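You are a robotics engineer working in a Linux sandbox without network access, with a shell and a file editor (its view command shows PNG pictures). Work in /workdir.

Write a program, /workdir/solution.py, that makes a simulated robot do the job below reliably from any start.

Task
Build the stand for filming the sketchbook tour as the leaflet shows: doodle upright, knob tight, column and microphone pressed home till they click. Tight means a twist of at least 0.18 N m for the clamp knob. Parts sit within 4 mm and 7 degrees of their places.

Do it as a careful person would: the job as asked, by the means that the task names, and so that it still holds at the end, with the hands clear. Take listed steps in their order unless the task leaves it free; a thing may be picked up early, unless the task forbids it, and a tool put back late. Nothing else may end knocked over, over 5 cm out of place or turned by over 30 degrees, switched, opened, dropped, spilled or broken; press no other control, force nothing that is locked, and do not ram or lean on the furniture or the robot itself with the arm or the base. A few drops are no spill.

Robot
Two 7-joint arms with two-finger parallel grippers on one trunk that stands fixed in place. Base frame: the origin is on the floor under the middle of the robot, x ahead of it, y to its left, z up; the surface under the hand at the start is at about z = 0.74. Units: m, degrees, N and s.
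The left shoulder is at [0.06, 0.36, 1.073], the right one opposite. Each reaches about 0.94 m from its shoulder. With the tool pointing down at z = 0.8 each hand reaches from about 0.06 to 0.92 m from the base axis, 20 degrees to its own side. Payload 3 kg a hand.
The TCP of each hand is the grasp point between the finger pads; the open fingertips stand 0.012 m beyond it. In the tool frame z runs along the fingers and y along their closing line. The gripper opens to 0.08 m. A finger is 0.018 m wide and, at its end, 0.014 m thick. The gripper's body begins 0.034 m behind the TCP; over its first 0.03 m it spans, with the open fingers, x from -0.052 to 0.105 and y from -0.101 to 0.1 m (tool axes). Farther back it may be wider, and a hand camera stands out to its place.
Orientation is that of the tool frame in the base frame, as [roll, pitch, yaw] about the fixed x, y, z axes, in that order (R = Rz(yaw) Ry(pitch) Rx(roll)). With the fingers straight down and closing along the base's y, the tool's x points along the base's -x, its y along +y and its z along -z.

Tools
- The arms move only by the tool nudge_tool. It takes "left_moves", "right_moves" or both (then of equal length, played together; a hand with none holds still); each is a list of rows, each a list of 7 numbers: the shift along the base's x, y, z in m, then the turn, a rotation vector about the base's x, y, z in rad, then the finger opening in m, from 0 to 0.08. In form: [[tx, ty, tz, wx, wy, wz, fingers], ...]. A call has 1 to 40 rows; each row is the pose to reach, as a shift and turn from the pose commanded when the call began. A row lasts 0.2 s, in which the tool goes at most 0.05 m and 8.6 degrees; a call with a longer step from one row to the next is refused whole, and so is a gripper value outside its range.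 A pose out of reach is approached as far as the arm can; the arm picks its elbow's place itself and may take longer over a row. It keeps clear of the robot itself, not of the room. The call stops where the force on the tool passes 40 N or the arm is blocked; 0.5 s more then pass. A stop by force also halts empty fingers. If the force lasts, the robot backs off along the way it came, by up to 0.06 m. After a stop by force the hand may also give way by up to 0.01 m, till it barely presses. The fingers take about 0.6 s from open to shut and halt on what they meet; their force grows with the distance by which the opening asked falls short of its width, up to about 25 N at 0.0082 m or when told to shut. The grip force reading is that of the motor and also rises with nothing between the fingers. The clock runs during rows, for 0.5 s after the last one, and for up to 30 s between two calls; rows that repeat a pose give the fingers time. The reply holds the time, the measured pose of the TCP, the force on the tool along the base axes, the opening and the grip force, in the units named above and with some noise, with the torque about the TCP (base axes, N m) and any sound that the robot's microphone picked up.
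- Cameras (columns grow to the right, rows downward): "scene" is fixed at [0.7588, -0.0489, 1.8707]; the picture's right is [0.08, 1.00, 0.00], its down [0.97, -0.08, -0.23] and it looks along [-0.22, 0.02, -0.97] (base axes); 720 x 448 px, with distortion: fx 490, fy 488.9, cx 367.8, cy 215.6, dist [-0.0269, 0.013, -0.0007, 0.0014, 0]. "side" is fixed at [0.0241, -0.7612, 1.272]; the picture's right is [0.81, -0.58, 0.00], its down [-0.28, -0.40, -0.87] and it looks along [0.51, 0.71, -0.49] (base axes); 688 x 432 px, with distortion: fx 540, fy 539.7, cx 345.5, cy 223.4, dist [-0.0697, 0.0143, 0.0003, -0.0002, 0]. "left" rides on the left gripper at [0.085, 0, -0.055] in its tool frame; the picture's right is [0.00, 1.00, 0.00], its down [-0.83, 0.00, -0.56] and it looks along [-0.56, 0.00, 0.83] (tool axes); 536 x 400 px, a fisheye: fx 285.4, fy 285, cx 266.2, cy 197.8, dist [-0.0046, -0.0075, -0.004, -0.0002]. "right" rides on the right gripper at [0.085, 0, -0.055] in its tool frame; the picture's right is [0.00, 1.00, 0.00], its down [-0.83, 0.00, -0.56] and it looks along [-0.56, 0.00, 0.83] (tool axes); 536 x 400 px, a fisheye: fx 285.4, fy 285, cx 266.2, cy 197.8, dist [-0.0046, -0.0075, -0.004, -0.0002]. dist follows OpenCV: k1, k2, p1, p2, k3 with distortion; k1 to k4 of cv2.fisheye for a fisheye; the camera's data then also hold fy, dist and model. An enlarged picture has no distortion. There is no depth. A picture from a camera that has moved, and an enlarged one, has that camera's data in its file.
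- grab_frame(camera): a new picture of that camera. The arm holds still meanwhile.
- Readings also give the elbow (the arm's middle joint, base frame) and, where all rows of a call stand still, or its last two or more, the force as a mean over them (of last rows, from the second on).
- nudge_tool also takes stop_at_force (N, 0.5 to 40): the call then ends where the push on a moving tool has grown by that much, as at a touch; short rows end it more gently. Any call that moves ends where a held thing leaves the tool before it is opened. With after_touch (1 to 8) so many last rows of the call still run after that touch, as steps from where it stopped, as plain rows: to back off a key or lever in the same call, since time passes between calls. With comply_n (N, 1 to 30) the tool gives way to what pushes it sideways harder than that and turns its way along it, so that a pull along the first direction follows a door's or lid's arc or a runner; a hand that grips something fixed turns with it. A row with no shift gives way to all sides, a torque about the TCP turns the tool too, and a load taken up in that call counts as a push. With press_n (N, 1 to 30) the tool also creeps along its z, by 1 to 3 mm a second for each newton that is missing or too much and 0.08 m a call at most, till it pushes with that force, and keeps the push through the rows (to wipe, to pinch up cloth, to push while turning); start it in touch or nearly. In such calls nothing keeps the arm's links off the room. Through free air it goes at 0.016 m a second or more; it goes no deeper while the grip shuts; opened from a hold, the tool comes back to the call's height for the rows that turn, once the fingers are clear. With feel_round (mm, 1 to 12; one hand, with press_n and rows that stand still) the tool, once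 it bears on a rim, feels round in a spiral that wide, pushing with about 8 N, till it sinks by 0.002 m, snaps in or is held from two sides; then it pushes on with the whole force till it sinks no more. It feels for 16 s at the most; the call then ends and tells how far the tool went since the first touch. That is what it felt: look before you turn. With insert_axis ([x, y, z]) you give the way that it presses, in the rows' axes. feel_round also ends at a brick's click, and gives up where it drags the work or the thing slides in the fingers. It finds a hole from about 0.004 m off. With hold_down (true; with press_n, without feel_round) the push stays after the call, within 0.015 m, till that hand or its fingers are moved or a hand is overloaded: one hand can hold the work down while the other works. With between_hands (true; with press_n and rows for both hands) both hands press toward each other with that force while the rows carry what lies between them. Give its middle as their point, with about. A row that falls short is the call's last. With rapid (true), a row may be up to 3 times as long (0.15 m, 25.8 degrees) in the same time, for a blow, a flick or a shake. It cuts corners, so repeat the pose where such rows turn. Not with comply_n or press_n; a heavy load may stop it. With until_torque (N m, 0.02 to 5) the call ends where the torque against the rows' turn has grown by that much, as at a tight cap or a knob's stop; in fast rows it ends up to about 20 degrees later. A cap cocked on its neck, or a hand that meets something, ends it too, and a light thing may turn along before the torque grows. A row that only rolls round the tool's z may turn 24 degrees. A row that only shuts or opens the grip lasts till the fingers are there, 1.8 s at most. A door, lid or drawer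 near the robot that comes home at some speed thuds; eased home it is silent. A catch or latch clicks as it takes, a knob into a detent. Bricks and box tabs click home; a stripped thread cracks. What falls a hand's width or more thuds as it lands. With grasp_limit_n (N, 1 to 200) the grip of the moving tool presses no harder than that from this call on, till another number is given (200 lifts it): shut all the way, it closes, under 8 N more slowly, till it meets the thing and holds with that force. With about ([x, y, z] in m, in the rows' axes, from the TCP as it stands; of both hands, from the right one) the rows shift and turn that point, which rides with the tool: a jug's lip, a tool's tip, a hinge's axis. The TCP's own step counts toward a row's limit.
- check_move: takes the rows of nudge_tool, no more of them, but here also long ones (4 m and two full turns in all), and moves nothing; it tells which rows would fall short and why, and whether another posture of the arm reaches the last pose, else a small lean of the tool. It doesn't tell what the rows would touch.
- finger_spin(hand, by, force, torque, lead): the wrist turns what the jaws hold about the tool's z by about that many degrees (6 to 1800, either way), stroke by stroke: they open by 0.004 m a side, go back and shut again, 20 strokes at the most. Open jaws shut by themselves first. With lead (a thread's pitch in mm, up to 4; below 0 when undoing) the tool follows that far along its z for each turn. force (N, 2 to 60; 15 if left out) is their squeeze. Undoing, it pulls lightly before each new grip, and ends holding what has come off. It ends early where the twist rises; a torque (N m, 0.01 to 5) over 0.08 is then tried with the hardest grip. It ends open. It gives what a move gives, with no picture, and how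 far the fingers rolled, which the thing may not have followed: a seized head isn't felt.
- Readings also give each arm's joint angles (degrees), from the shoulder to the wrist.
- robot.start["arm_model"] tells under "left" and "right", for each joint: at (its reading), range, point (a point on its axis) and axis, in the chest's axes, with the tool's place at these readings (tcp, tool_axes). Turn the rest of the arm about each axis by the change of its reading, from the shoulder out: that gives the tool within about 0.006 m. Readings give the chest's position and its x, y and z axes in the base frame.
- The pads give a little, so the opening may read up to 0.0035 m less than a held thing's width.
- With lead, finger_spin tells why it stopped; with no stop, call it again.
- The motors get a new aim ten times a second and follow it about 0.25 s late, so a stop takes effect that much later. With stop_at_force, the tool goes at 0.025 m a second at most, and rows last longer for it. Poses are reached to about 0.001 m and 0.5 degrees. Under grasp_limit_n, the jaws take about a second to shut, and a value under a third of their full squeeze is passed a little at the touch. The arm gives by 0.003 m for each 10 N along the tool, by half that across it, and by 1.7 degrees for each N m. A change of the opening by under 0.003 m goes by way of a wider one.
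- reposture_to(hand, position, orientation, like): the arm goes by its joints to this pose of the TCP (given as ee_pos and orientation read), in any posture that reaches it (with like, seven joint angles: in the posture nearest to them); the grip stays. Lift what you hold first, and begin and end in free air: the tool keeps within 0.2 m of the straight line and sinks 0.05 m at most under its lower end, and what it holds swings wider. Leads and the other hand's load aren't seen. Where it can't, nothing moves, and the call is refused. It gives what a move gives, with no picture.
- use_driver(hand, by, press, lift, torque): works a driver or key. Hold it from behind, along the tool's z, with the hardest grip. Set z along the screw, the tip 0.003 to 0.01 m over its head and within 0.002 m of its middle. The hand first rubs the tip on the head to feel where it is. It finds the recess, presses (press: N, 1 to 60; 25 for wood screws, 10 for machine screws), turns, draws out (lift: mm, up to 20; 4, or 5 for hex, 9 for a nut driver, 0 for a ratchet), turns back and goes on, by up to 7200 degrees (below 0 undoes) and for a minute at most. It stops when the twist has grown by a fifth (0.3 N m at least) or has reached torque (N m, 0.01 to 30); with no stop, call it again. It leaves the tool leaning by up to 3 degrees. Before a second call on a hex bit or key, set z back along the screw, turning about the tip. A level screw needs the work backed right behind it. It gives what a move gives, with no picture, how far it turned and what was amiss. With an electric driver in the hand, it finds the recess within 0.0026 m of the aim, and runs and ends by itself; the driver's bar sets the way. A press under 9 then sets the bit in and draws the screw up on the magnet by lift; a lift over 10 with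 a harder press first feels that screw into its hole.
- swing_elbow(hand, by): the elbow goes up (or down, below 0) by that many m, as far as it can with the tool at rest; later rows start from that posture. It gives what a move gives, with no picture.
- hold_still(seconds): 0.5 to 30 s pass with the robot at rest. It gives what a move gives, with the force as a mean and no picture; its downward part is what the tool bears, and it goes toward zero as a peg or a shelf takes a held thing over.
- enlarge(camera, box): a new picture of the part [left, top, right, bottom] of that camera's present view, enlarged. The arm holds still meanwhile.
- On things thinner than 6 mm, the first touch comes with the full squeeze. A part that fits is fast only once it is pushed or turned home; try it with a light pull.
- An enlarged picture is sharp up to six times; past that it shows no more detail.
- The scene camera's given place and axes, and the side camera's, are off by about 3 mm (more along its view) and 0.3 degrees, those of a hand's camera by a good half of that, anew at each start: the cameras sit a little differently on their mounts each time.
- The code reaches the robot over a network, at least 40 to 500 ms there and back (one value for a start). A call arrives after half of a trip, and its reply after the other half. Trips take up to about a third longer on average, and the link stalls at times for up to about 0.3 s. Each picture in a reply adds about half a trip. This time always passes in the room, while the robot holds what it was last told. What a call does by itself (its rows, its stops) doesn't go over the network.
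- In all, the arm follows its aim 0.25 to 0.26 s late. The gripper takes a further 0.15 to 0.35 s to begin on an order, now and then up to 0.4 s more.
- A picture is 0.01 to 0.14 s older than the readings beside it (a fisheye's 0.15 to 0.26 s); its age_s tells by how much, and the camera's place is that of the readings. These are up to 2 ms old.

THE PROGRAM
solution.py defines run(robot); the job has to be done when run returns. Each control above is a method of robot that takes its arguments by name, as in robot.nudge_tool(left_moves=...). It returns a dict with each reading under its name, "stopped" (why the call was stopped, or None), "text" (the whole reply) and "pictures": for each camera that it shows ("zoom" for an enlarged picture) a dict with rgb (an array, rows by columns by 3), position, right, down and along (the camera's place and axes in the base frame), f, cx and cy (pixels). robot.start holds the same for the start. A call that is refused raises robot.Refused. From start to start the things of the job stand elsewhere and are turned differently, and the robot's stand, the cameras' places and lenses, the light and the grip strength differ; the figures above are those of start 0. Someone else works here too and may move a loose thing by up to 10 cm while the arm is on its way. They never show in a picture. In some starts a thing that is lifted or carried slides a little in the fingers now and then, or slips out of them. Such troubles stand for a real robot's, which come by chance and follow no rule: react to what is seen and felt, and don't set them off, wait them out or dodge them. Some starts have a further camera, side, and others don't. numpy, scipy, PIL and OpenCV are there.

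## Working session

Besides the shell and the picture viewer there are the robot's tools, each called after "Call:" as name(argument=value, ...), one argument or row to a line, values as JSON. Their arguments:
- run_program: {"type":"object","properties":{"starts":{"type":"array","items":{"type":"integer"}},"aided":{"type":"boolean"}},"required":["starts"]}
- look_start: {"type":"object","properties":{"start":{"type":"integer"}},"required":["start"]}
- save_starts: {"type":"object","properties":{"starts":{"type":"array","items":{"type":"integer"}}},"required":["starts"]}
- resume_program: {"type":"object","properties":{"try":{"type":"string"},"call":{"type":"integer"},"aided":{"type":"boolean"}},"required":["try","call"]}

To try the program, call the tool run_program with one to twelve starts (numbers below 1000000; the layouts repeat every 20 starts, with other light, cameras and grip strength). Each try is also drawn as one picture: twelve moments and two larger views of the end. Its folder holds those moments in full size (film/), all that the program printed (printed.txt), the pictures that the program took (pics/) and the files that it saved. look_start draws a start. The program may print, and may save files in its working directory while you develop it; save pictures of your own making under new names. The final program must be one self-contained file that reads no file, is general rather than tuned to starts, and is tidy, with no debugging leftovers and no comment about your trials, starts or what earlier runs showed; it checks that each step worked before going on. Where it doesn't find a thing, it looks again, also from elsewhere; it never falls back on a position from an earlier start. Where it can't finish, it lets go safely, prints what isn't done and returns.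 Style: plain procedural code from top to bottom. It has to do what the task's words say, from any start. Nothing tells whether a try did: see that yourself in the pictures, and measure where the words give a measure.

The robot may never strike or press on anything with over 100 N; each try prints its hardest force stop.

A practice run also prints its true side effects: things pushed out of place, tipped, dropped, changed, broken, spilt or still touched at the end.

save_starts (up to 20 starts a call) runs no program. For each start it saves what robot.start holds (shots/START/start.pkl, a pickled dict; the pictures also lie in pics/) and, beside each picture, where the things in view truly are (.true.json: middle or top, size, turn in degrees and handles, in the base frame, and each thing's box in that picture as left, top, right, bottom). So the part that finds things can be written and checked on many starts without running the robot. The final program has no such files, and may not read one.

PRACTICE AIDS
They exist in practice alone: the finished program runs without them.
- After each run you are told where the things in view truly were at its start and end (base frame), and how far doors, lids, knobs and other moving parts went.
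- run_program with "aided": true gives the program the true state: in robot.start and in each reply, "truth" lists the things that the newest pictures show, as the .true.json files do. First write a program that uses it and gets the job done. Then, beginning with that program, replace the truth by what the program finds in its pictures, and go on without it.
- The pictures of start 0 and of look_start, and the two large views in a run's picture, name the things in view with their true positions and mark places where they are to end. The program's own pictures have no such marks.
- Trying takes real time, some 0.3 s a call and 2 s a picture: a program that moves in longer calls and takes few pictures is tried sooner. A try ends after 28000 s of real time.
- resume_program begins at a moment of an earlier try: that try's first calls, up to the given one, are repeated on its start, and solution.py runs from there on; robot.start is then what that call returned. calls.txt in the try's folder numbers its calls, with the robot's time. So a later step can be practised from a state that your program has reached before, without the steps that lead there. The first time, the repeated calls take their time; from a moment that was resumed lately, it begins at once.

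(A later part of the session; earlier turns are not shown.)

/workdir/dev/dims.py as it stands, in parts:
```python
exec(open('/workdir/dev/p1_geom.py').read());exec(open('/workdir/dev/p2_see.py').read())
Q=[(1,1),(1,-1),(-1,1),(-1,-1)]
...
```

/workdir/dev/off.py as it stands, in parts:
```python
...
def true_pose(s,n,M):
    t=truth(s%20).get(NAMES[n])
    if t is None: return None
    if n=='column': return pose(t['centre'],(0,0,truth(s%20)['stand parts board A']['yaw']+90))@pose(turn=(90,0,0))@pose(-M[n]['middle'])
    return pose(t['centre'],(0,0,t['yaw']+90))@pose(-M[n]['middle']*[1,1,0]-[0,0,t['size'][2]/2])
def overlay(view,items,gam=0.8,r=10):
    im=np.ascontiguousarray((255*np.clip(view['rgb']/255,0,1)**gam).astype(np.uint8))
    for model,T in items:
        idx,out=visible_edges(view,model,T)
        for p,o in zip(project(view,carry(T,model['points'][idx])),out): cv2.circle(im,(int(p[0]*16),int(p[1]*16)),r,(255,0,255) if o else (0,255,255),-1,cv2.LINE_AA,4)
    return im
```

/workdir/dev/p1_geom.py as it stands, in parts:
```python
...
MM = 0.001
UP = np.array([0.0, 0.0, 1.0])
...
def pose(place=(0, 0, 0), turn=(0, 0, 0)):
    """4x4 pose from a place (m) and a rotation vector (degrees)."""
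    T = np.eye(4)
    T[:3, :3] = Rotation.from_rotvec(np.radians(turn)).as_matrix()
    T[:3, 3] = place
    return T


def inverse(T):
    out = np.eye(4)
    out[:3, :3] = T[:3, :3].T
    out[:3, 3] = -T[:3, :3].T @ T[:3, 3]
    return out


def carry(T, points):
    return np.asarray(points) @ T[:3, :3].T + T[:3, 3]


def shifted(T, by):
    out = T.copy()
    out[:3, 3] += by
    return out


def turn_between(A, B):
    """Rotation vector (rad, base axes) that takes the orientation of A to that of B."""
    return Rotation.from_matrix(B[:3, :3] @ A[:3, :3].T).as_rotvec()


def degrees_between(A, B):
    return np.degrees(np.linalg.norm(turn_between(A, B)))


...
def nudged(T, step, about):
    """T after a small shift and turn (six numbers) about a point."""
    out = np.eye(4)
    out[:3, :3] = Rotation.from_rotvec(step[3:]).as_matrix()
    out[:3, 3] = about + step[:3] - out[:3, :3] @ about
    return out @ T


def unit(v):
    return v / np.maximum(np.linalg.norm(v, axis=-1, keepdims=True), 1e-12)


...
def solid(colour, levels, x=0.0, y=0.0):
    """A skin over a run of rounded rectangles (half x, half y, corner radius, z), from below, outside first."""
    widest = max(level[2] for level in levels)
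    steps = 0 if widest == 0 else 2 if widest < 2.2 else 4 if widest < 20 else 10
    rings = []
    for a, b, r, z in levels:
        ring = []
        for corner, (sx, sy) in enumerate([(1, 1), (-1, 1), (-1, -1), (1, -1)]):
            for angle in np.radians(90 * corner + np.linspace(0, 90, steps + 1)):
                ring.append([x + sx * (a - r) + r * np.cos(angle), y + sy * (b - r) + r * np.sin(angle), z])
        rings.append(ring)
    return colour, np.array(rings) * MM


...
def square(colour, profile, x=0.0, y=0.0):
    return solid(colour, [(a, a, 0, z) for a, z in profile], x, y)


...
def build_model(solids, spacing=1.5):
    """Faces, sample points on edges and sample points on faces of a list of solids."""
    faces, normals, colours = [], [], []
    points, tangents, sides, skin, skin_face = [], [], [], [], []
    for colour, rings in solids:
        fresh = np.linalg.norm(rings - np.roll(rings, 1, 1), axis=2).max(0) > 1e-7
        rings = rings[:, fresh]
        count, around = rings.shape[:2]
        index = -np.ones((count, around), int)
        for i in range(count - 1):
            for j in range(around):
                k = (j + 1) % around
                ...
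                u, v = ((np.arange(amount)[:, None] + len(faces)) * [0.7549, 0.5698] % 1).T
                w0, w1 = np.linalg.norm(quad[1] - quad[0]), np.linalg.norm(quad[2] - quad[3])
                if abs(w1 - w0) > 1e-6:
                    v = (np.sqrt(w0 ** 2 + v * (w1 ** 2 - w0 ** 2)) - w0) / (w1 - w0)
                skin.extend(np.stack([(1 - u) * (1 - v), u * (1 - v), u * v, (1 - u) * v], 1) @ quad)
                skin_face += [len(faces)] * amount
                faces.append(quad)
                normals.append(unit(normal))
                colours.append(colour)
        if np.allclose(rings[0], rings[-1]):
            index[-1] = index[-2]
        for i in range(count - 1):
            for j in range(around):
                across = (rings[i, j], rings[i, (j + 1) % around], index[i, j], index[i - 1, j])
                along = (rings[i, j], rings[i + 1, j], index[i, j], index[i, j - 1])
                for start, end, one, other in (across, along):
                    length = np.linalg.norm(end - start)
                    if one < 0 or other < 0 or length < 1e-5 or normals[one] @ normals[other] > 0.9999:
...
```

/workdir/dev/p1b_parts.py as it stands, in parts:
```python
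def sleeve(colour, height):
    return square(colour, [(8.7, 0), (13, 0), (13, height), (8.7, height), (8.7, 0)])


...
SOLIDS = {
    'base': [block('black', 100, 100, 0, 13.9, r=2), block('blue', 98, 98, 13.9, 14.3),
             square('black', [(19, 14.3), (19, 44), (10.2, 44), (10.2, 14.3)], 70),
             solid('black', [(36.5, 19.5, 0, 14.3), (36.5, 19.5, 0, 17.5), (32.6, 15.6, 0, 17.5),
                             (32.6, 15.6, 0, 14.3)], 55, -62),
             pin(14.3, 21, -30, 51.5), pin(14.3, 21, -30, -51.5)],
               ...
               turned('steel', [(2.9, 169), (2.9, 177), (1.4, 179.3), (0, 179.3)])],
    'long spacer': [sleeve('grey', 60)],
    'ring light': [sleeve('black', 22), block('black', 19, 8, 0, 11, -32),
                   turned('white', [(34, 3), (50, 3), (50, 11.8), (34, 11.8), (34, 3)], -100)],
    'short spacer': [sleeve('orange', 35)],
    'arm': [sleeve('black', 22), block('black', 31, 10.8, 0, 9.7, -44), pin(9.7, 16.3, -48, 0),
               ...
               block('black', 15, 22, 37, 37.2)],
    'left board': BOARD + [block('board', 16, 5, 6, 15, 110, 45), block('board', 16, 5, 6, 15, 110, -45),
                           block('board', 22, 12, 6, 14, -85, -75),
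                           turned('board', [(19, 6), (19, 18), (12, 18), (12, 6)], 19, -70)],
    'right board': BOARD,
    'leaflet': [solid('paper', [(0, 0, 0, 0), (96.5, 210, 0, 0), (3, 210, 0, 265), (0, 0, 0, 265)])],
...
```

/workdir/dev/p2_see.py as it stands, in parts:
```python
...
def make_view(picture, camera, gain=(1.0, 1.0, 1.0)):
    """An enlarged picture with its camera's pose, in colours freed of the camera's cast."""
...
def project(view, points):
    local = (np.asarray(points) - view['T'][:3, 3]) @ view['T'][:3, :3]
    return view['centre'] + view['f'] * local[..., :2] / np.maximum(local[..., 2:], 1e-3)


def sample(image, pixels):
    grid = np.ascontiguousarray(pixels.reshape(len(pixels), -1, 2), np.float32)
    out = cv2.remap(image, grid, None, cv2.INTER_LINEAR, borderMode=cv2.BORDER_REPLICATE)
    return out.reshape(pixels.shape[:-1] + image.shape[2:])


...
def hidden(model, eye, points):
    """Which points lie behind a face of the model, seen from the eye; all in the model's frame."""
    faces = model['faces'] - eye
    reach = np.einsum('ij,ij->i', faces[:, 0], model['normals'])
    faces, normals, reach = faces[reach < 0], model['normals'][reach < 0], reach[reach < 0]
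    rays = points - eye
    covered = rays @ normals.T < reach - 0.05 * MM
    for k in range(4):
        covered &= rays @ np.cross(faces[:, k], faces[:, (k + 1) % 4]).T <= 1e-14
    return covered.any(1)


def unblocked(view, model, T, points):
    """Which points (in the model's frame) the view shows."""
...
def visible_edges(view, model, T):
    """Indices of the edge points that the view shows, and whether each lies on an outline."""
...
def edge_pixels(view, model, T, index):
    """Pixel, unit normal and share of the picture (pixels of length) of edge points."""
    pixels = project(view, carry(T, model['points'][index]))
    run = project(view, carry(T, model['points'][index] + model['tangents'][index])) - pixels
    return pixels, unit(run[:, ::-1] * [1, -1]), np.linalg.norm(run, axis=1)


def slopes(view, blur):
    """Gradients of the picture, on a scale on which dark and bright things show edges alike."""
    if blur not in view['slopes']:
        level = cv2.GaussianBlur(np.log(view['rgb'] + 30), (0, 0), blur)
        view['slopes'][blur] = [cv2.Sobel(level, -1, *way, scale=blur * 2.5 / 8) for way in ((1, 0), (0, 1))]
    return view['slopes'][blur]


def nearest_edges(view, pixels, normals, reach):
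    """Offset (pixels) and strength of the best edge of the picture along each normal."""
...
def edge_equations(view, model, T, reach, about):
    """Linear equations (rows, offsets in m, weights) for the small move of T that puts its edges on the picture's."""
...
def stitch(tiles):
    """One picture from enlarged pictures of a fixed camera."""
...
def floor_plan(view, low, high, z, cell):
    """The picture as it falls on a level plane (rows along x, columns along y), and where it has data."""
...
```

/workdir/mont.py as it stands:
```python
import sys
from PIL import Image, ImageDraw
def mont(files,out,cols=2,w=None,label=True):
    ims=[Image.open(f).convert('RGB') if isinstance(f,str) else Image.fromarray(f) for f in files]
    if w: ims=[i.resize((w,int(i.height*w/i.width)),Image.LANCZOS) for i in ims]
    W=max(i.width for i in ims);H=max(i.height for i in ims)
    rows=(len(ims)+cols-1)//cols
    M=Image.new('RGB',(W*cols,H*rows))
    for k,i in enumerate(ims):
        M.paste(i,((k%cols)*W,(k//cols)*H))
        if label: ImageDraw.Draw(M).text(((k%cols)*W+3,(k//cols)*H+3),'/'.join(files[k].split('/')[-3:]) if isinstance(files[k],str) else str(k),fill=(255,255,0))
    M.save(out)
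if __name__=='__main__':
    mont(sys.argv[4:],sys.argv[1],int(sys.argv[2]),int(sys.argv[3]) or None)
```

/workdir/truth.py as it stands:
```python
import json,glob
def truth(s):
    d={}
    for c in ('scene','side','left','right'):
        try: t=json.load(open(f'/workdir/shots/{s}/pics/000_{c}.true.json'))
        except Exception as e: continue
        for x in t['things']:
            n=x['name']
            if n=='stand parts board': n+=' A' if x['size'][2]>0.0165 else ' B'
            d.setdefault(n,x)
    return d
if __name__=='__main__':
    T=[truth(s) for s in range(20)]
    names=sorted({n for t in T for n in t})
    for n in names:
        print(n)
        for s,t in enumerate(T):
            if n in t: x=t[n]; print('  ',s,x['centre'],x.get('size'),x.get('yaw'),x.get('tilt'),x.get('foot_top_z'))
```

```bash
cd /workdir; python3 - <<'E'
import re
s=open('dev/p1_geom.py').read()
s=s.replace("                colours.append(colour)\n","                colours.append(colour if isinstance(colour, str) else colour[i])\n")
s=s.replace('''    """A skin over a run of rounded rectangles (half x, half y, corner radius, z), from below, outside first."""''','''    """A skin over a run of rounded rectangles (half x, half y, corner radius, z), from below, outside first.

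    The colour is one name, or one for each band between two levels."""''')
open('dev/p1_geom.py','w').write(s)
s=open('dev/p1b_parts.py').read()
s=s.replace("    return square(colour, [(8.7, 0)","    return square([colour, colour, colour, 'hole'], [(8.7, 0)")
s+='''
# Ranges of log(red / green), log(blue / green) and log brightness, where the table top has TABLE_COLOUR.
TABLE_COLOUR = np.array([135.0, 138.0, 125.0])
COLOURS = {
    'black': [(-0.10, 0.10), (-0.15, 0.05), (2.6, 4.2)],
    'blue': [(-0.36, -0.16), (0.02, 0.15), (4.1, 5.2)],
    'board': [(0.04, 0.16), (-0.34, -0.16), (4.5, 5.4)],
    'green': [(-1.20, -0.42), (-0.95, -0.38), (3.3, 4.9)],
    'grey': [(-0.06, 0.05), (-0.11, 0.03), (3.4, 4.85)],
    'hole': [(-0.10, 0.80), (-0.60, 0.05), (2.6, 4.0)],
    'orange': [(0.42, 1.00), (-0.95, -0.33), (3.2, 5.1)],
    'page': [(-0.28, 0.06), (-0.15, 0.14), (4.6, 5.6)],
    'paper': [(-0.04, 0.04), (-0.09, 0.00), (4.9, 5.6)],
    'purple': [(0.08, 0.35), (0.08, 0.50), (3.0, 4.5)],
    'red': [(0.70, 1.60), (-0.22, 0.03), (3.3, 5.0)],
    'steel': [(-0.04, 0.15), (-0.33, 0.03), (4.2, 5.7)],
    'teal': [(-0.90, -0.28), (-0.22, -0.02), (3.4, 4.9)],
    'white': [(-0.03, 0.03), (-0.09, 0.01), (4.9, 5.7)],
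    'wood': [(0.11, 0.28), (-0.50, -0.26), (3.9, 5.2)],
    'yellow': [(0.08, 0.38), (-1.70, -0.80), (3.8, 5.3)],
}
MODELS = {name: build_model(solids, 3.0 if 'board' in name else 5.0 if name == 'leaflet' else 1.5)
          for name, solids in SOLIDS.items()}
SKETCHES = {name: build_model(solids, 1.8 + 60 * MODELS[name]['radius']) for name, solids in SOLIDS.items()}

# Turn about z (degrees) after which a thing looks the same; 0 for round ones.
PERIOD = {'base': 360, 'battery': 180, 'rest': 180, 'book': 180, 'column': 90, 'long spacer': 90, 'ring light': 360,
          'short spacer': 90, 'arm': 360, 'knob': 0, 'microphone': 0, 'camera': 180, 'left board': 360,
          'right board': 180, 'leaflet': 180}
'''
open('dev/p1b_parts.py','w').write(s)
E
cat >> dev/p2_see.py <<'E'


def tones(rgb):
    level = np.log(rgb + 15)
    return np.stack([level[..., 0] - level[..., 1], level[..., 2] - level[..., 1], level.mean(-1)], -1)


def likeness(tone, colour):
    """How well tones fit a named colour, from 0 to 1."""
    low, high = np.array(COLOURS[colour], np.float32).T
    softness = np.float32([0.03, 0.03, 0.15]) + np.float32([0.1, 0.1, 0]) * np.minimum(abs(low), abs(high))
    beyond = np.maximum(np.maximum(low - tone, tone - high), 0) / softness
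    return np.exp(-0.5 * (beyond ** 2).sum(-1))


def table_gain(view, table_z):
    """Factors for red, green and blue that give the bare table top its usual colour."""
    rgb, shown, _ = floor_plan(view, (0.42, -0.75), (1.0, 0.35), table_z, 6 * MM)
    tone = tones(rgb[shown])
    centre = np.array([0, -0.08, np.median(tone[:, 2])])
    for width in (0.12, 0.08, 0.05, 0.04, 0.04):
        weight = np.exp(-0.5 * (((tone - centre) / [width, 1.3 * width, 0.35]) ** 2).sum(1)) + 1e-12
        centre = weight @ tone / weight.sum()
    return TABLE_COLOUR / (weight @ rgb[shown] / weight.sum())


def visible_skin(view, model, T):
    """Points on the faces that the view shows (base frame), their colours and their shares of the picture."""
    eye = carry(inverse(T), view['T'][:3, 3])
    facing = np.einsum('ij,ij->i', model['normals'][model['skin_face']], unit(eye - model['skin']))
    index = np.flatnonzero(facing > 0.15)
    index = index[::1 + len(index) // 600]
    index = index[unblocked(view, model, T, model['skin'][index])]
    return carry(T, model['skin'][index]), model['colours'][model['skin_face'][index]], facing[index]


def agreement(views, model, T, slack=0.6 * MM):
    """How well the views bear out this pose by edges and colours, from 0 to 1."""
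    edge_sum = edge_total = colour_sum = colour_total = 0.0
    for view in views:
        index, outline = visible_edges(view, model, T)
        points, colours, shares = visible_skin(view, model, T)
        if len(index) < 8 or len(points) < 4:
            continue
        pixels, normals, share = edge_pixels(view, model, T, index)
        scale = view['f'] / ((carry(T, model['middle']) - view['T'][:3, 3]) @ view['T'][:3, 2])
        tolerance = max(1.2, slack * scale)
        offset, strength = nearest_edges(view, pixels, normals, 2 * tolerance)
        weight = share / scale * np.where(outline, 1, 0.5)
        edge_sum += weight @ (strength ** 2 / (strength ** 2 + 0.07 ** 2) * np.exp(-0.5 * (offset / tolerance) ** 2))
        edge_total += weight.sum()
        tone = tones(sample(view['rgb'], project(view, points)))
        for colour in set(colours):
            mine = colours == colour
            weight = shares[mine] / np.sqrt(shares[mine].sum())
            colour_sum += weight @ likeness(tone[mine], colour)
            colour_total += weight.sum()
    return edge_sum / edge_total * colour_sum / colour_total if edge_total else 0.0


def fit(views, model, start, spread, reaches=(5, 4, 3, 2, 1.5, 1, 0.7, 0.5), axes=np.eye(3)):
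    """The pose near start whose edges fit the views.

    spread is how far it may be from start (three mm, three degrees) along and about the axes."""
    about = carry(start, model['middle'])
    frame = np.kron(np.eye(2), axes)
    stiffness = frame @ np.diag((MM / (np.array(spread) * ([MM] * 3 + [np.pi / 180] * 3))) ** 2) @ frame.T
    T = start
    for reach in reaches:
        middle = carry(T, model['middle'])
        matrix = stiffness.copy()
        target = stiffness @ np.concatenate([about - middle, turn_between(T, start)])
        for view in views:
            rows, offsets, weight, _ = edge_equations(view, model, T, reach * MM, middle)
            weight = weight / (1 + (offsets / (0.4 * reach * MM)) ** 2)
            matrix += rows.T @ (rows * weight[:, None])
            target += rows.T @ (weight * offsets)
        T = nudged(T, np.linalg.solve(matrix, target), middle)
    return T


def resting(name, turn, place=(0, 0, 0)):
    """Pose of a thing that is turned so and lies on a level surface with its middle over a place."""
    T = pose(turn=turn)
    model = MODELS[name]
    middle = carry(T, model['middle'])
    return shifted(T, np.array(place) - [middle[0], middle[1], carry(T, model['faces'])[..., 2].min()])


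def search(view, name, lies, low, high, z, keep=4):
    """The likeliest poses of a thing in a part of the table, found by trying every place and turn.

    lies are the ways in which it may lie, as (turn, yaws)."""
    model = SKETCHES[name]
    cell = max(2 * MM, model['radius'] / 40)
    eye = view['T'][:3, 3]
    level = z + min(model['middle'][2], 20 * MM)
    rim = int((1.2 * model['radius'] + 30 * MM) / cell)
    rgb, shown, grid = floor_plan(view, np.array(low) - rim * cell, np.array(high) + rim * cell, level, cell / 2)
    gx, gy = slopes(dict(rgb=rgb, slopes={}), 1.0)[::-1]
    layers = {}
    for k in range(8):
        c, s = np.cos(k * np.pi / 8), np.sin(k * np.pi / 8)
        strength = np.maximum(np.linalg.norm(c * gx + s * gy, axis=2) - np.linalg.norm(s * gx - c * gy, axis=2), 0)
        response = cv2.dilate(np.float32(shown * strength ** 2 / (strength ** 2 + 0.1 ** 2)), np.ones((3, 3)))
        layers[k] = np.ascontiguousarray(cv2.GaussianBlur(response, (0, 0), 1.2)[::2, ::2])
    tone = tones(rgb[::2, ::2])
    for colour in set(model['colours']):
        layers[colour] = np.float32(likeness(tone, colour) * shown[::2, ::2])
    grid = grid[::2, ::2]
    main = max(set(model['colours']), key=lambda colour: (model['colours'][model['skin_face']] == colour).sum())
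    whole = dict(view, f=1.0, centre=np.array([50.0, 50.0]), rgb=np.empty((100, 100, 0)), blockers=[])
    side = max(8, int(0.25 * (eye[2] - z) / cell))
    found = []
    for top in range(rim, grid.shape[0] - rim, side):
        for left in range(rim, grid.shape[1] - rim, side):
            rows, columns = min(side, grid.shape[0] - rim - top), min(side, grid.shape[1] - rim - left)
            if layers[main][top - rim // 2:top + rows + rim // 2, left - rim // 2:left + columns + rim // 2].sum() < 8:
                continue
            anchor = grid[top + rows // 2, left + columns // 2]

            def average(points, keys, weights):
                flat = eye + (points - eye) * ((level - eye[2]) / (points[:, 2:] - eye[2]))
                steps = np.clip(np.rint((flat - anchor)[:, :2] / cell), -rim, rim).astype(int) + [top, left]
                total = np.zeros((rows, columns), np.float32)
                for (i, j), key, weight in zip(steps, keys, np.float32(weights / weights.sum())):
                    total += weight * layers[key][i:i + rows, j:j + columns]
                return total

            for turn, yaws in lies:
                lying = resting(name, turn)
                for yaw in yaws:
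                    T = pose((anchor[0], anchor[1], z), (0, 0, yaw)) @ lying
                    index, outline = visible_edges(whole, model, T)
                    points, colours, shares = visible_skin(whole, model, T)
                    if len(index) < 8 or len(points) < 4:
                        continue
                    run = model['tangents'][index] @ T[:3, :3].T
                    edge = carry(T, model['points'][index])
                    run -= (edge - eye) * run[:, 2:] / (edge[:, 2:] - eye[2])
                    bins = np.rint(np.arctan2(run[:, 0], -run[:, 1]) / (np.pi / 8)).astype(int) % 8
                    score = average(edge, bins, np.linalg.norm(run, axis=1) * np.where(outline, 1, 0.5))
                    shares = shares / np.sqrt([shares[colours == colour].sum() for colour in colours])
                    score *= average(points, colours, shares)
                    for _ in range(2):
                        i, j = np.unravel_index(np.argmax(score), score.shape)
                        found.append((score[i, j], shifted(T, grid[top + i, left + j] - anchor)))
                        score[max(0, i - 8):i + 9, max(0, j - 8):j + 9] = 0
    chosen = []
    for score, T in sorted(found, key=lambda entry: -entry[0]):
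        if len(chosen) < keep and score > 0.02 and not any(alike(name, T, other, 10 * MM, 25) for other in chosen):
            chosen.append(T)
    return chosen


def twins(name, T):
    """The poses in which a thing looks as it does in T."""
    turns = [pose(turn=(0, 0, yaw)) for yaw in range(0, 360, PERIOD[name] or 15)]
    if name in ('battery', 'long spacer', 'short spacer'):
        over = pose(2 * MODELS[name]['middle'] * UP, (180, 0, 0))
        turns += [over @ turn for turn in turns]
    return [T @ turn for turn in turns]


def nearest_twin(name, T, like):
    return min(twins(name, T), key=lambda twin: -np.trace(twin[:3, :3].T @ like[:3, :3]))


def misfit(name, T, like):
    """Distance (m) and angle (degrees) between two poses of a thing, leaving out turns that change nothing."""
    T, middle = nearest_twin(name, T, like), MODELS[name]['middle']
    angle = degrees_between(T, like) if PERIOD[name] else np.degrees(np.arccos(min(1, T[:3, 2] @ like[:3, 2])))
    return np.linalg.norm(carry(T, middle) - carry(like, middle)), angle


def alike(name, T, like, shift, angle):
    apart, turned_by = misfit(name, T, like)
    return apart < shift and turned_by < angle


def usual_lies(name):
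    """How a thing lies when it is laid out, as (turn, yaws)."""
    step = np.clip(0.25 / MODELS[name]['radius'], 3, 10)
    if name == 'column':
        return [((90, 0, 0), np.arange(0, 360, step))]
    if name in ('base', 'leaflet', 'left board', 'right board'):
        return [((0, 0, 0), np.arange(-24, 25, step))]
    return [((0, 0, 0), np.arange(0, PERIOD[name] or 1, step))]


def sightings(view, name, lies, low, high, z, keep=4):
    """Fitted (score, pose) of a thing in one view, the best first."""
    model = MODELS[name]
    found = []
    for T in search(view, name, lies, low, high, z, keep):
        wide = max(1, model['radius'] / 0.1)
        T = fit([view], model, T, (20, 20, 1.5, 1, 1, 20), np.array([4, 3, 3, 2, 2]) * wide)
        found.append((agreement([view], model, T, wide * MM), T))
    return sorted(found, key=lambda entry: -entry[0])
E
cat > dev/t_search.py <<'E'
exec(open('/workdir/dev/off.py').read())
cv2.setNumThreads(1)
for s in map(int,sys.argv[1:]):
    V=pickle.load(open(f'/workdir/runs/005_start{s}/views.pkl','rb'))
    p=stitch([v[3] for v in V[:9]]);v=make_view(p,'scene',table_gain(make_view(p,'scene'),0.74));items=[];o=[];t0=time.time()
    for n in ['leaflet']+[n for n in MODELS if n!='leaflet']:
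        t=time.time()
        F=sightings(v,n,usual_lies(n),(0.26,-0.68),(1.05 if n=='leaflet' else 0.94,0.52),0.742)
        tp=true_pose(s,n,MODELS)
        e=[misfit(n,T,tp) if tp is not None else (0,0) for _,T in F]
        wrong=[f[0] for f,x in zip(F,e) if x[0]>0.02 or x[1]>25]
        o.append('%s %.2f/%.2f %.0fmm %.0f° %.0fs'%(n[:7],F[0][0],max(wrong+[0]),e[0][0]/MM,e[0][1],time.time()-t));items.append((MODELS[n],F[0][1]))
    print(s,'%.0fs'%(time.time()-t0),' | '.join(o),flush=True)
    cv2.imwrite(f'/tmp/s{s}.png',overlay(v,items)[...,::-1])
E
export OMP_NUM_THREADS=1 OPENBLAS_NUM_THREADS=1; (python3 dev/t_search.py 1 2 5 8 > /tmp/o1 2>&1 &  python3 dev/t_search.py 9 12 16 18 > /tmp/o2 2>&1; wait); cat /tmp/o1 /tmp/o2
```

```text
1 45s leaflet 0.54/0.54 33mm 6° 1s | base 0.83/0.27 4mm 1° 2s | battery 0.73/0.25 4mm 3° 2s | rest 0.54/0.30 6mm 1° 5s | book 0.64/0.27 15mm 1° 2s | column 0.70/0.38 11mm 1° 7s | long sp 0.50/0.50 403mm 10° 2s | ring li 0.77/0.37 6mm 1° 9s | short s 0.73/0.25 3mm 1° 1s | arm 0.67/0.23 3mm 1° 8s | knob 0.61/0.09 6mm 1° 1s | microph 0.78/0.32 2mm 0° 1s | camera 0.77/0.15 3mm 1° 1s | left bo 0.77/0.60 5mm 1° 1s | right b 0.82/0.82 576mm 3° 1s
2 46s leaflet 0.34/0.00 0mm 0° 1s | base 0.80/0.25 8mm 1° 2s | battery 0.86/0.13 4mm 1° 2s | rest 0.64/0.28 4mm 1° 6s | book 0.71/0.21 12mm 2° 2s | column 0.63/0.52 14mm 7° 7s | long sp 0.51/0.26 3mm 4° 2s | ring li 0.70/0.40 7mm 1° 9s | short s 0.80/0.20 3mm 1° 1s | arm 0.68/0.24 3mm 2° 8s | knob 0.56/0.06 4mm 1° 1s | microph 0.82/0.32 5mm 0° 1s | camera 0.82/0.24 9mm 2° 2s | left bo 0.67/0.63 6mm 0° 2s | right b 0.78/0.65 3mm 1° 1s
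5 48s leaflet 0.49/0.49 48mm 2° 1s | base 0.80/0.23 9mm 1° 2s | battery 0.89/0.36 8mm 1° 2s | rest 0.59/0.24 9mm 1° 6s | book 0.58/0.21 13mm 1° 2s | column 0.63/0.61 13mm 9° 6s | long sp 0.62/0.36 10mm 1° 2s | ring li 0.82/0.43 9mm 1° 9s | short s 0.60/0.22 11mm 1° 1s | arm 0.62/0.14 10mm 4° 11s | knob 0.62/0.06 9mm 1° 1s | microph 0.64/0.24 9mm 0° 1s | camera 0.51/0.22 7mm 1° 2s | left bo 0.76/0.62 10mm 1° 2s | right b 0.78/0.78 567mm 13° 2s
8 34s leaflet 0.38/0.38 27mm 5° 1s | base 0.77/0.30 11mm 2° 1s | battery 0.67/0.28 10mm 1° 2s | rest 0.58/0.32 10mm 2° 4s | book 0.66/0.30 15mm 1° 1s | column 0.76/0.71 13mm 7° 4s | long sp 0.55/0.55 796mm 17° 2s | ring li 0.86/0.46 10mm 1° 7s | short s 0.61/0.24 11mm 1° 2s | arm 0.64/0.21 11mm 1° 6s | knob 0.32/0.02 13mm 1° 1s | microph 0.63/0.31 10mm 1° 1s | camera 0.64/0.22 10mm 1° 2s | left bo 0.65/0.57 17mm 7° 1s | right b 0.73/0.73 534mm 7° 1s
9 47s leaflet 0.33/0.33 92mm 11° 2s | base 0.83/0.27 16mm 1° 2s | battery 0.63/0.33 15mm 3° 2s | rest 0.65/0.25 15mm 1° 6s | book 0.59/0.23 18mm 2° 2s | column 0.70/0.43 19mm 1° 7s | long sp 0.63/0.51 14mm 1° 2s | ring li 0.70/0.29 14mm 1° 10s | short s 0.75/0.00 14mm 0° 1s | arm 0.70/0.24 16mm 1° 8s | knob 0.57/0.10 14mm 1° 1s | microph 0.76/0.28 15mm 0° 1s | camera 0.80/0.14 13mm 0° 1s | left bo 0.68/0.59 19mm 1° 1s | right b 0.74/0.74 529mm 1° 1s
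12 45s leaflet 0.51/0.00 0mm 0° 1s | base 0.72/0.24 4mm 2° 2s | battery 0.89/0.08 2mm 2° 2s | rest 0.49/0.27 5mm 1° 5s | book 0.73/0.28 10mm 1° 2s | column 0.65/0.53 10mm 2° 6s | long sp 0.62/0.62 196mm 9° 2s | ring li 0.70/0.42 5mm 1° 9s | short s 0.63/0.21 2mm 1° 1s | arm 0.66/0.25 2mm 2° 10s | knob 0.78/0.05 5mm 1° 1s | microph 0.77/0.28 3mm 0° 1s | camera 0.71/0.24 5mm 1° 2s | left bo 0.58/0.58 515mm 6° 1s | right b 0.63/0.60 10mm 5° 1s
16 50s leaflet 0.40/0.30 7mm 3° 2s | base 0.75/0.25 6mm 1° 2s | battery 0.89/0.00 7mm 0° 2s | rest 0.65/0.17 8mm 1° 6s | book 0.64/0.28 17mm 4° 2s | column 0.67/0.51 12mm 0° 7s | long sp 0.49/0.39 6mm 4° 2s | ring li 0.65/0.28 6mm 1° 9s | short s 0.68/0.08 7mm 0° 1s | arm 0.65/0.24 8mm 3° 11s | knob 0.71/0.06 9mm 0° 1s | microph 0.72/0.31 6mm 0° 1s | camera 0.75/0.21 7mm 3° 2s | left bo 0.64/0.64 551mm 1° 1s | right b 0.79/0.68 9mm 1° 1s
18 41s leaflet 0.52/0.52 22mm 5° 1s | base 0.80/0.27 6mm 2° 2s | battery 0.74/0.11 6mm 1° 1s | rest 0.55/0.25 5mm 1° 5s | book 0.59/0.29 15mm 0° 1s | column 0.73/0.62 11mm 1° 6s | long sp 0.70/0.29 7mm 1° 2s | ring li 0.76/0.37 7mm 1° 8s | short s 0.67/0.10 8mm 1° 1s | arm 0.60/0.20 6mm 2° 9s | knob 0.61/0.08 7mm 1° 1s | microph 0.72/0.29 6mm 1° 1s | camera 0.39/0.19 4mm 0° 2s | left bo 0.70/0.56 7mm 1° 2s | right b 0.72/0.72 551mm 3° 1s
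```

```bash
cd /workdir; ls -la . dev; wc -l dev/*.py; cat dev/p1_geom.py
```

```text
.:
total 40
drwxr-xr-x  7 agent agent 4096 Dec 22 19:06 .
drwxr-xr-x 22 root  root  4096 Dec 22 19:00 ..
drwxr-xr-x  2 agent agent 4096 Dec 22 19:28 dev
-rw-r--r--  1 agent agent  759 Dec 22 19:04 mont.py
drwxr-xr-x  2 agent agent 4096 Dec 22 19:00 pics
drwxr-xr-x 14 agent agent 4096 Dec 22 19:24 runs
drwxr-xr-x 22 agent agent 4096 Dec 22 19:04 shots
-rw-r--r--  1 agent agent 3590 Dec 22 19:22 solution.py
drwxr-xr-x  3 agent agent 4096 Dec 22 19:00 start0
-rw-r--r--  1 agent agent  673 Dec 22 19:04 truth.py

dev:
total 96
drwxr-xr-x 2 agent agent  4096 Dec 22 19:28 .
drwxr-xr-x 7 agent agent  4096 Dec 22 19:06 ..
-rw-r--r-- 1 agent agent  2087 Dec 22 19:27 col.py
-rw-r--r-- 1 agent agent  4003 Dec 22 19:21 dims.py
-rw-r--r-- 1 agent agent   609 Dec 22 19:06 e1.py
-rw-r--r-- 1 agent agent  2365 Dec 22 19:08 e2.py
-rw-r--r-- 1 agent agent  1973 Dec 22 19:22 e3.py
-rw-r--r-- 1 agent agent  4147 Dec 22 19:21 fitdims.py
-rw-r--r-- 1 agent agent  1617 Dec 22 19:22 lib0.py
-rw-r--r-- 1 agent agent  1259 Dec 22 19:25 o2.py
-rw-r--r-- 1 agent agent  1295 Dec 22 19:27 off.py
-rw-r--r-- 1 agent agent  1566 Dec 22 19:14 ortho.py
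-rw-r--r-- 1 agent agent  6065 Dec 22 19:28 p1_geom.py
-rw-r--r-- 1 agent agent  5759 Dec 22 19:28 p1b_parts.py
-rw-r--r-- 1 agent agent 17050 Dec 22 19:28 p2_see.py
-rw-r--r-- 1 agent agent   912 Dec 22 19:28 t_search.py
-rw-r--r-- 1 agent agent   713 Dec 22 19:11 vw.py
   36 dev/col.py
   30 dev/dims.py
   11 dev/e1.py
   38 dev/e2.py
   28 dev/e3.py
   67 dev/fitdims.py
   36 dev/lib0.py
   21 dev/o2.py
   16 dev/off.py
   28 dev/ortho.py
  149 dev/p1_geom.py
   98 dev/p1b_parts.py
  335 dev/p2_see.py
   14 dev/t_search.py
   10 dev/vw.py
  917 total
import cv2
import numpy as np
from scipy.spatial import cKDTree
from scipy.spatial.transform import Rotation

MM = 0.001
UP = np.array([0.0, 0.0, 1.0])


# ---------------------------------------------------------------- poses

def pose(place=(0, 0, 0), turn=(0, 0, 0)):
    """4x4 pose from a place (m) and a rotation vector (degrees)."""
    T = np.eye(4)
    T[:3, :3] = Rotation.from_rotvec(np.radians(turn)).as_matrix()
    T[:3, 3] = place
    return T


def inverse(T):
    out = np.eye(4)
    out[:3, :3] = T[:3, :3].T
    out[:3, 3] = -T[:3, :3].T @ T[:3, 3]
    return out


def carry(T, points):
    return np.asarray(points) @ T[:3, :3].T + T[:3, 3]


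def shifted(T, by):
    out = T.copy()
    out[:3, 3] += by
    return out


def turn_between(A, B):
    """Rotation vector (rad, base axes) that takes the orientation of A to that of B."""
    return Rotation.from_matrix(B[:3, :3] @ A[:3, :3].T).as_rotvec()


def degrees_between(A, B):
    return np.degrees(np.linalg.norm(turn_between(A, B)))


def distance(A, B):
    return np.linalg.norm(A[:3, 3] - B[:3, 3])


def nudged(T, step, about):
    """T after a small shift and turn (six numbers) about a point."""
    out = np.eye(4)
    out[:3, :3] = Rotation.from_rotvec(step[3:]).as_matrix()
    out[:3, 3] = about + step[:3] - out[:3, :3] @ about
    return out @ T


def unit(v):
    return v / np.maximum(np.linalg.norm(v, axis=-1, keepdims=True), 1e-12)


# ---------------------------------------------------------------- shapes (sizes in mm)

def solid(colour, levels, x=0.0, y=0.0):
    """A skin over a run of rounded rectangles (half x, half y, corner radius, z), from below, outside first.

    The colour is one name, or one for each band between two levels."""
    widest = max(level[2] for level in levels)
    steps = 0 if widest == 0 else 2 if widest < 2.2 else 4 if widest < 20 else 10
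    rings = []
    for a, b, r, z in levels:
        ring = []
        for corner, (sx, sy) in enumerate([(1, 1), (-1, 1), (-1, -1), (1, -1)]):
            for angle in np.radians(90 * corner + np.linspace(0, 90, steps + 1)):
                ring.append([x + sx * (a - r) + r * np.cos(angle), y + sy * (b - r) + r * np.sin(angle), z])
        rings.append(ring)
    return colour, np.array(rings) * MM


def block(colour, a, b, low, high, x=0.0, y=0.0, r=0.0):
    return solid(colour, [(0, 0, 0, low), (a, b, r, low), (a, b, r, high), (0, 0, 0, high)], x, y)


def turned(colour, profile, x=0.0, y=0.0):
    return solid(colour, [(r, r, r, z) for r, z in profile], x, y)


def square(colour, profile, x=0.0, y=0.0):
    return solid(colour, [(a, a, 0, z) for a, z in profile], x, y)


def pillow(colour, a, b, low, high, r):
    """A block with all its edges rounded."""
    arc = [(r * (1 - np.sin(t)), r * (1 - np.cos(t))) for t in np.radians([0, 22.5, 45, 67.5, 90])]
    lower = [(a - d, b - d, r - d, low + h) for d, h in arc]
    upper = [(a - d, b - d, r - d, high - h) for d, h in arc[::-1]]
    return solid(colour, [(0, 0, 0, low)] + lower + upper + [(0, 0, 0, high)])


def build_model(solids, spacing=1.5):
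    """Faces, sample points on edges and sample points on faces of a list of solids."""
    faces, normals, colours = [], [], []
    points, tangents, sides, skin, skin_face = [], [], [], [], []
    for colour, rings in solids:
        fresh = np.linalg.norm(rings - np.roll(rings, 1, 1), axis=2).max(0) > 1e-7
        rings = rings[:, fresh]
        count, around = rings.shape[:2]
        index = -np.ones((count, around), int)
        for i in range(count - 1):
            for j in range(around):
                k = (j + 1) % around
                quad = np.array([rings[i, j], rings[i, k], rings[i + 1, k], rings[i + 1, j]])
                normal = np.cross(quad[2] - quad[0], quad[3] - quad[1])
                if np.linalg.norm(normal) < 1e-12:
                    continue
                index[i, j] = len(faces)
                amount = int(np.linalg.norm(normal) / 2 / (2 * spacing * MM) ** 2 + len(faces) * 0.618 % 1)
                u, v = ((np.arange(amount)[:, None] + len(faces)) * [0.7549, 0.5698] % 1).T
                w0, w1 = np.linalg.norm(quad[1] - quad[0]), np.linalg.norm(quad[2] - quad[3])
                if abs(w1 - w0) > 1e-6:
                    v = (np.sqrt(w0 ** 2 + v * (w1 ** 2 - w0 ** 2)) - w0) / (w1 - w0)
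                skin.extend(np.stack([(1 - u) * (1 - v), u * (1 - v), u * v, (1 - u) * v], 1) @ quad)
                skin_face += [len(faces)] * amount
                faces.append(quad)
                normals.append(unit(normal))
                colours.append(colour if isinstance(colour, str) else colour[i])
        if np.allclose(rings[0], rings[-1]):
            index[-1] = index[-2]
        for i in range(count - 1):
            for j in range(around):
                across = (rings[i, j], rings[i, (j + 1) % around], index[i, j], index[i - 1, j])
                along = (rings[i, j], rings[i + 1, j], index[i, j], index[i, j - 1])
                for start, end, one, other in (across, along):
                    length = np.linalg.norm(end - start)
                    if one < 0 or other < 0 or length < 1e-5 or normals[one] @ normals[other] > 0.9999:
                        continue
                    amount = max(1, round(length / (spacing * MM)))
                    for t in (np.arange(amount) + 0.5) / amount:
                        points.append(start + t * (end - start))
                        tangents.append((end - start) / amount)
                        sides.append((one, other))
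    model = dict(faces=faces, normals=normals, colours=colours, points=points, tangents=tangents,
                 sides=sides, skin=skin, skin_face=skin_face)
    model = {key: np.array(value) for key, value in model.items()}
    model['crease'] = np.einsum('ij,ij->i', *model['normals'][model['sides'].T]) < 0.85
    corners = model['faces'].reshape(-1, 3)
    model['middle'] = (corners.min(0) + corners.max(0)) / 2
    model['radius'] = np.linalg.norm(corners - model['middle'], axis=1).max()
    return model
```

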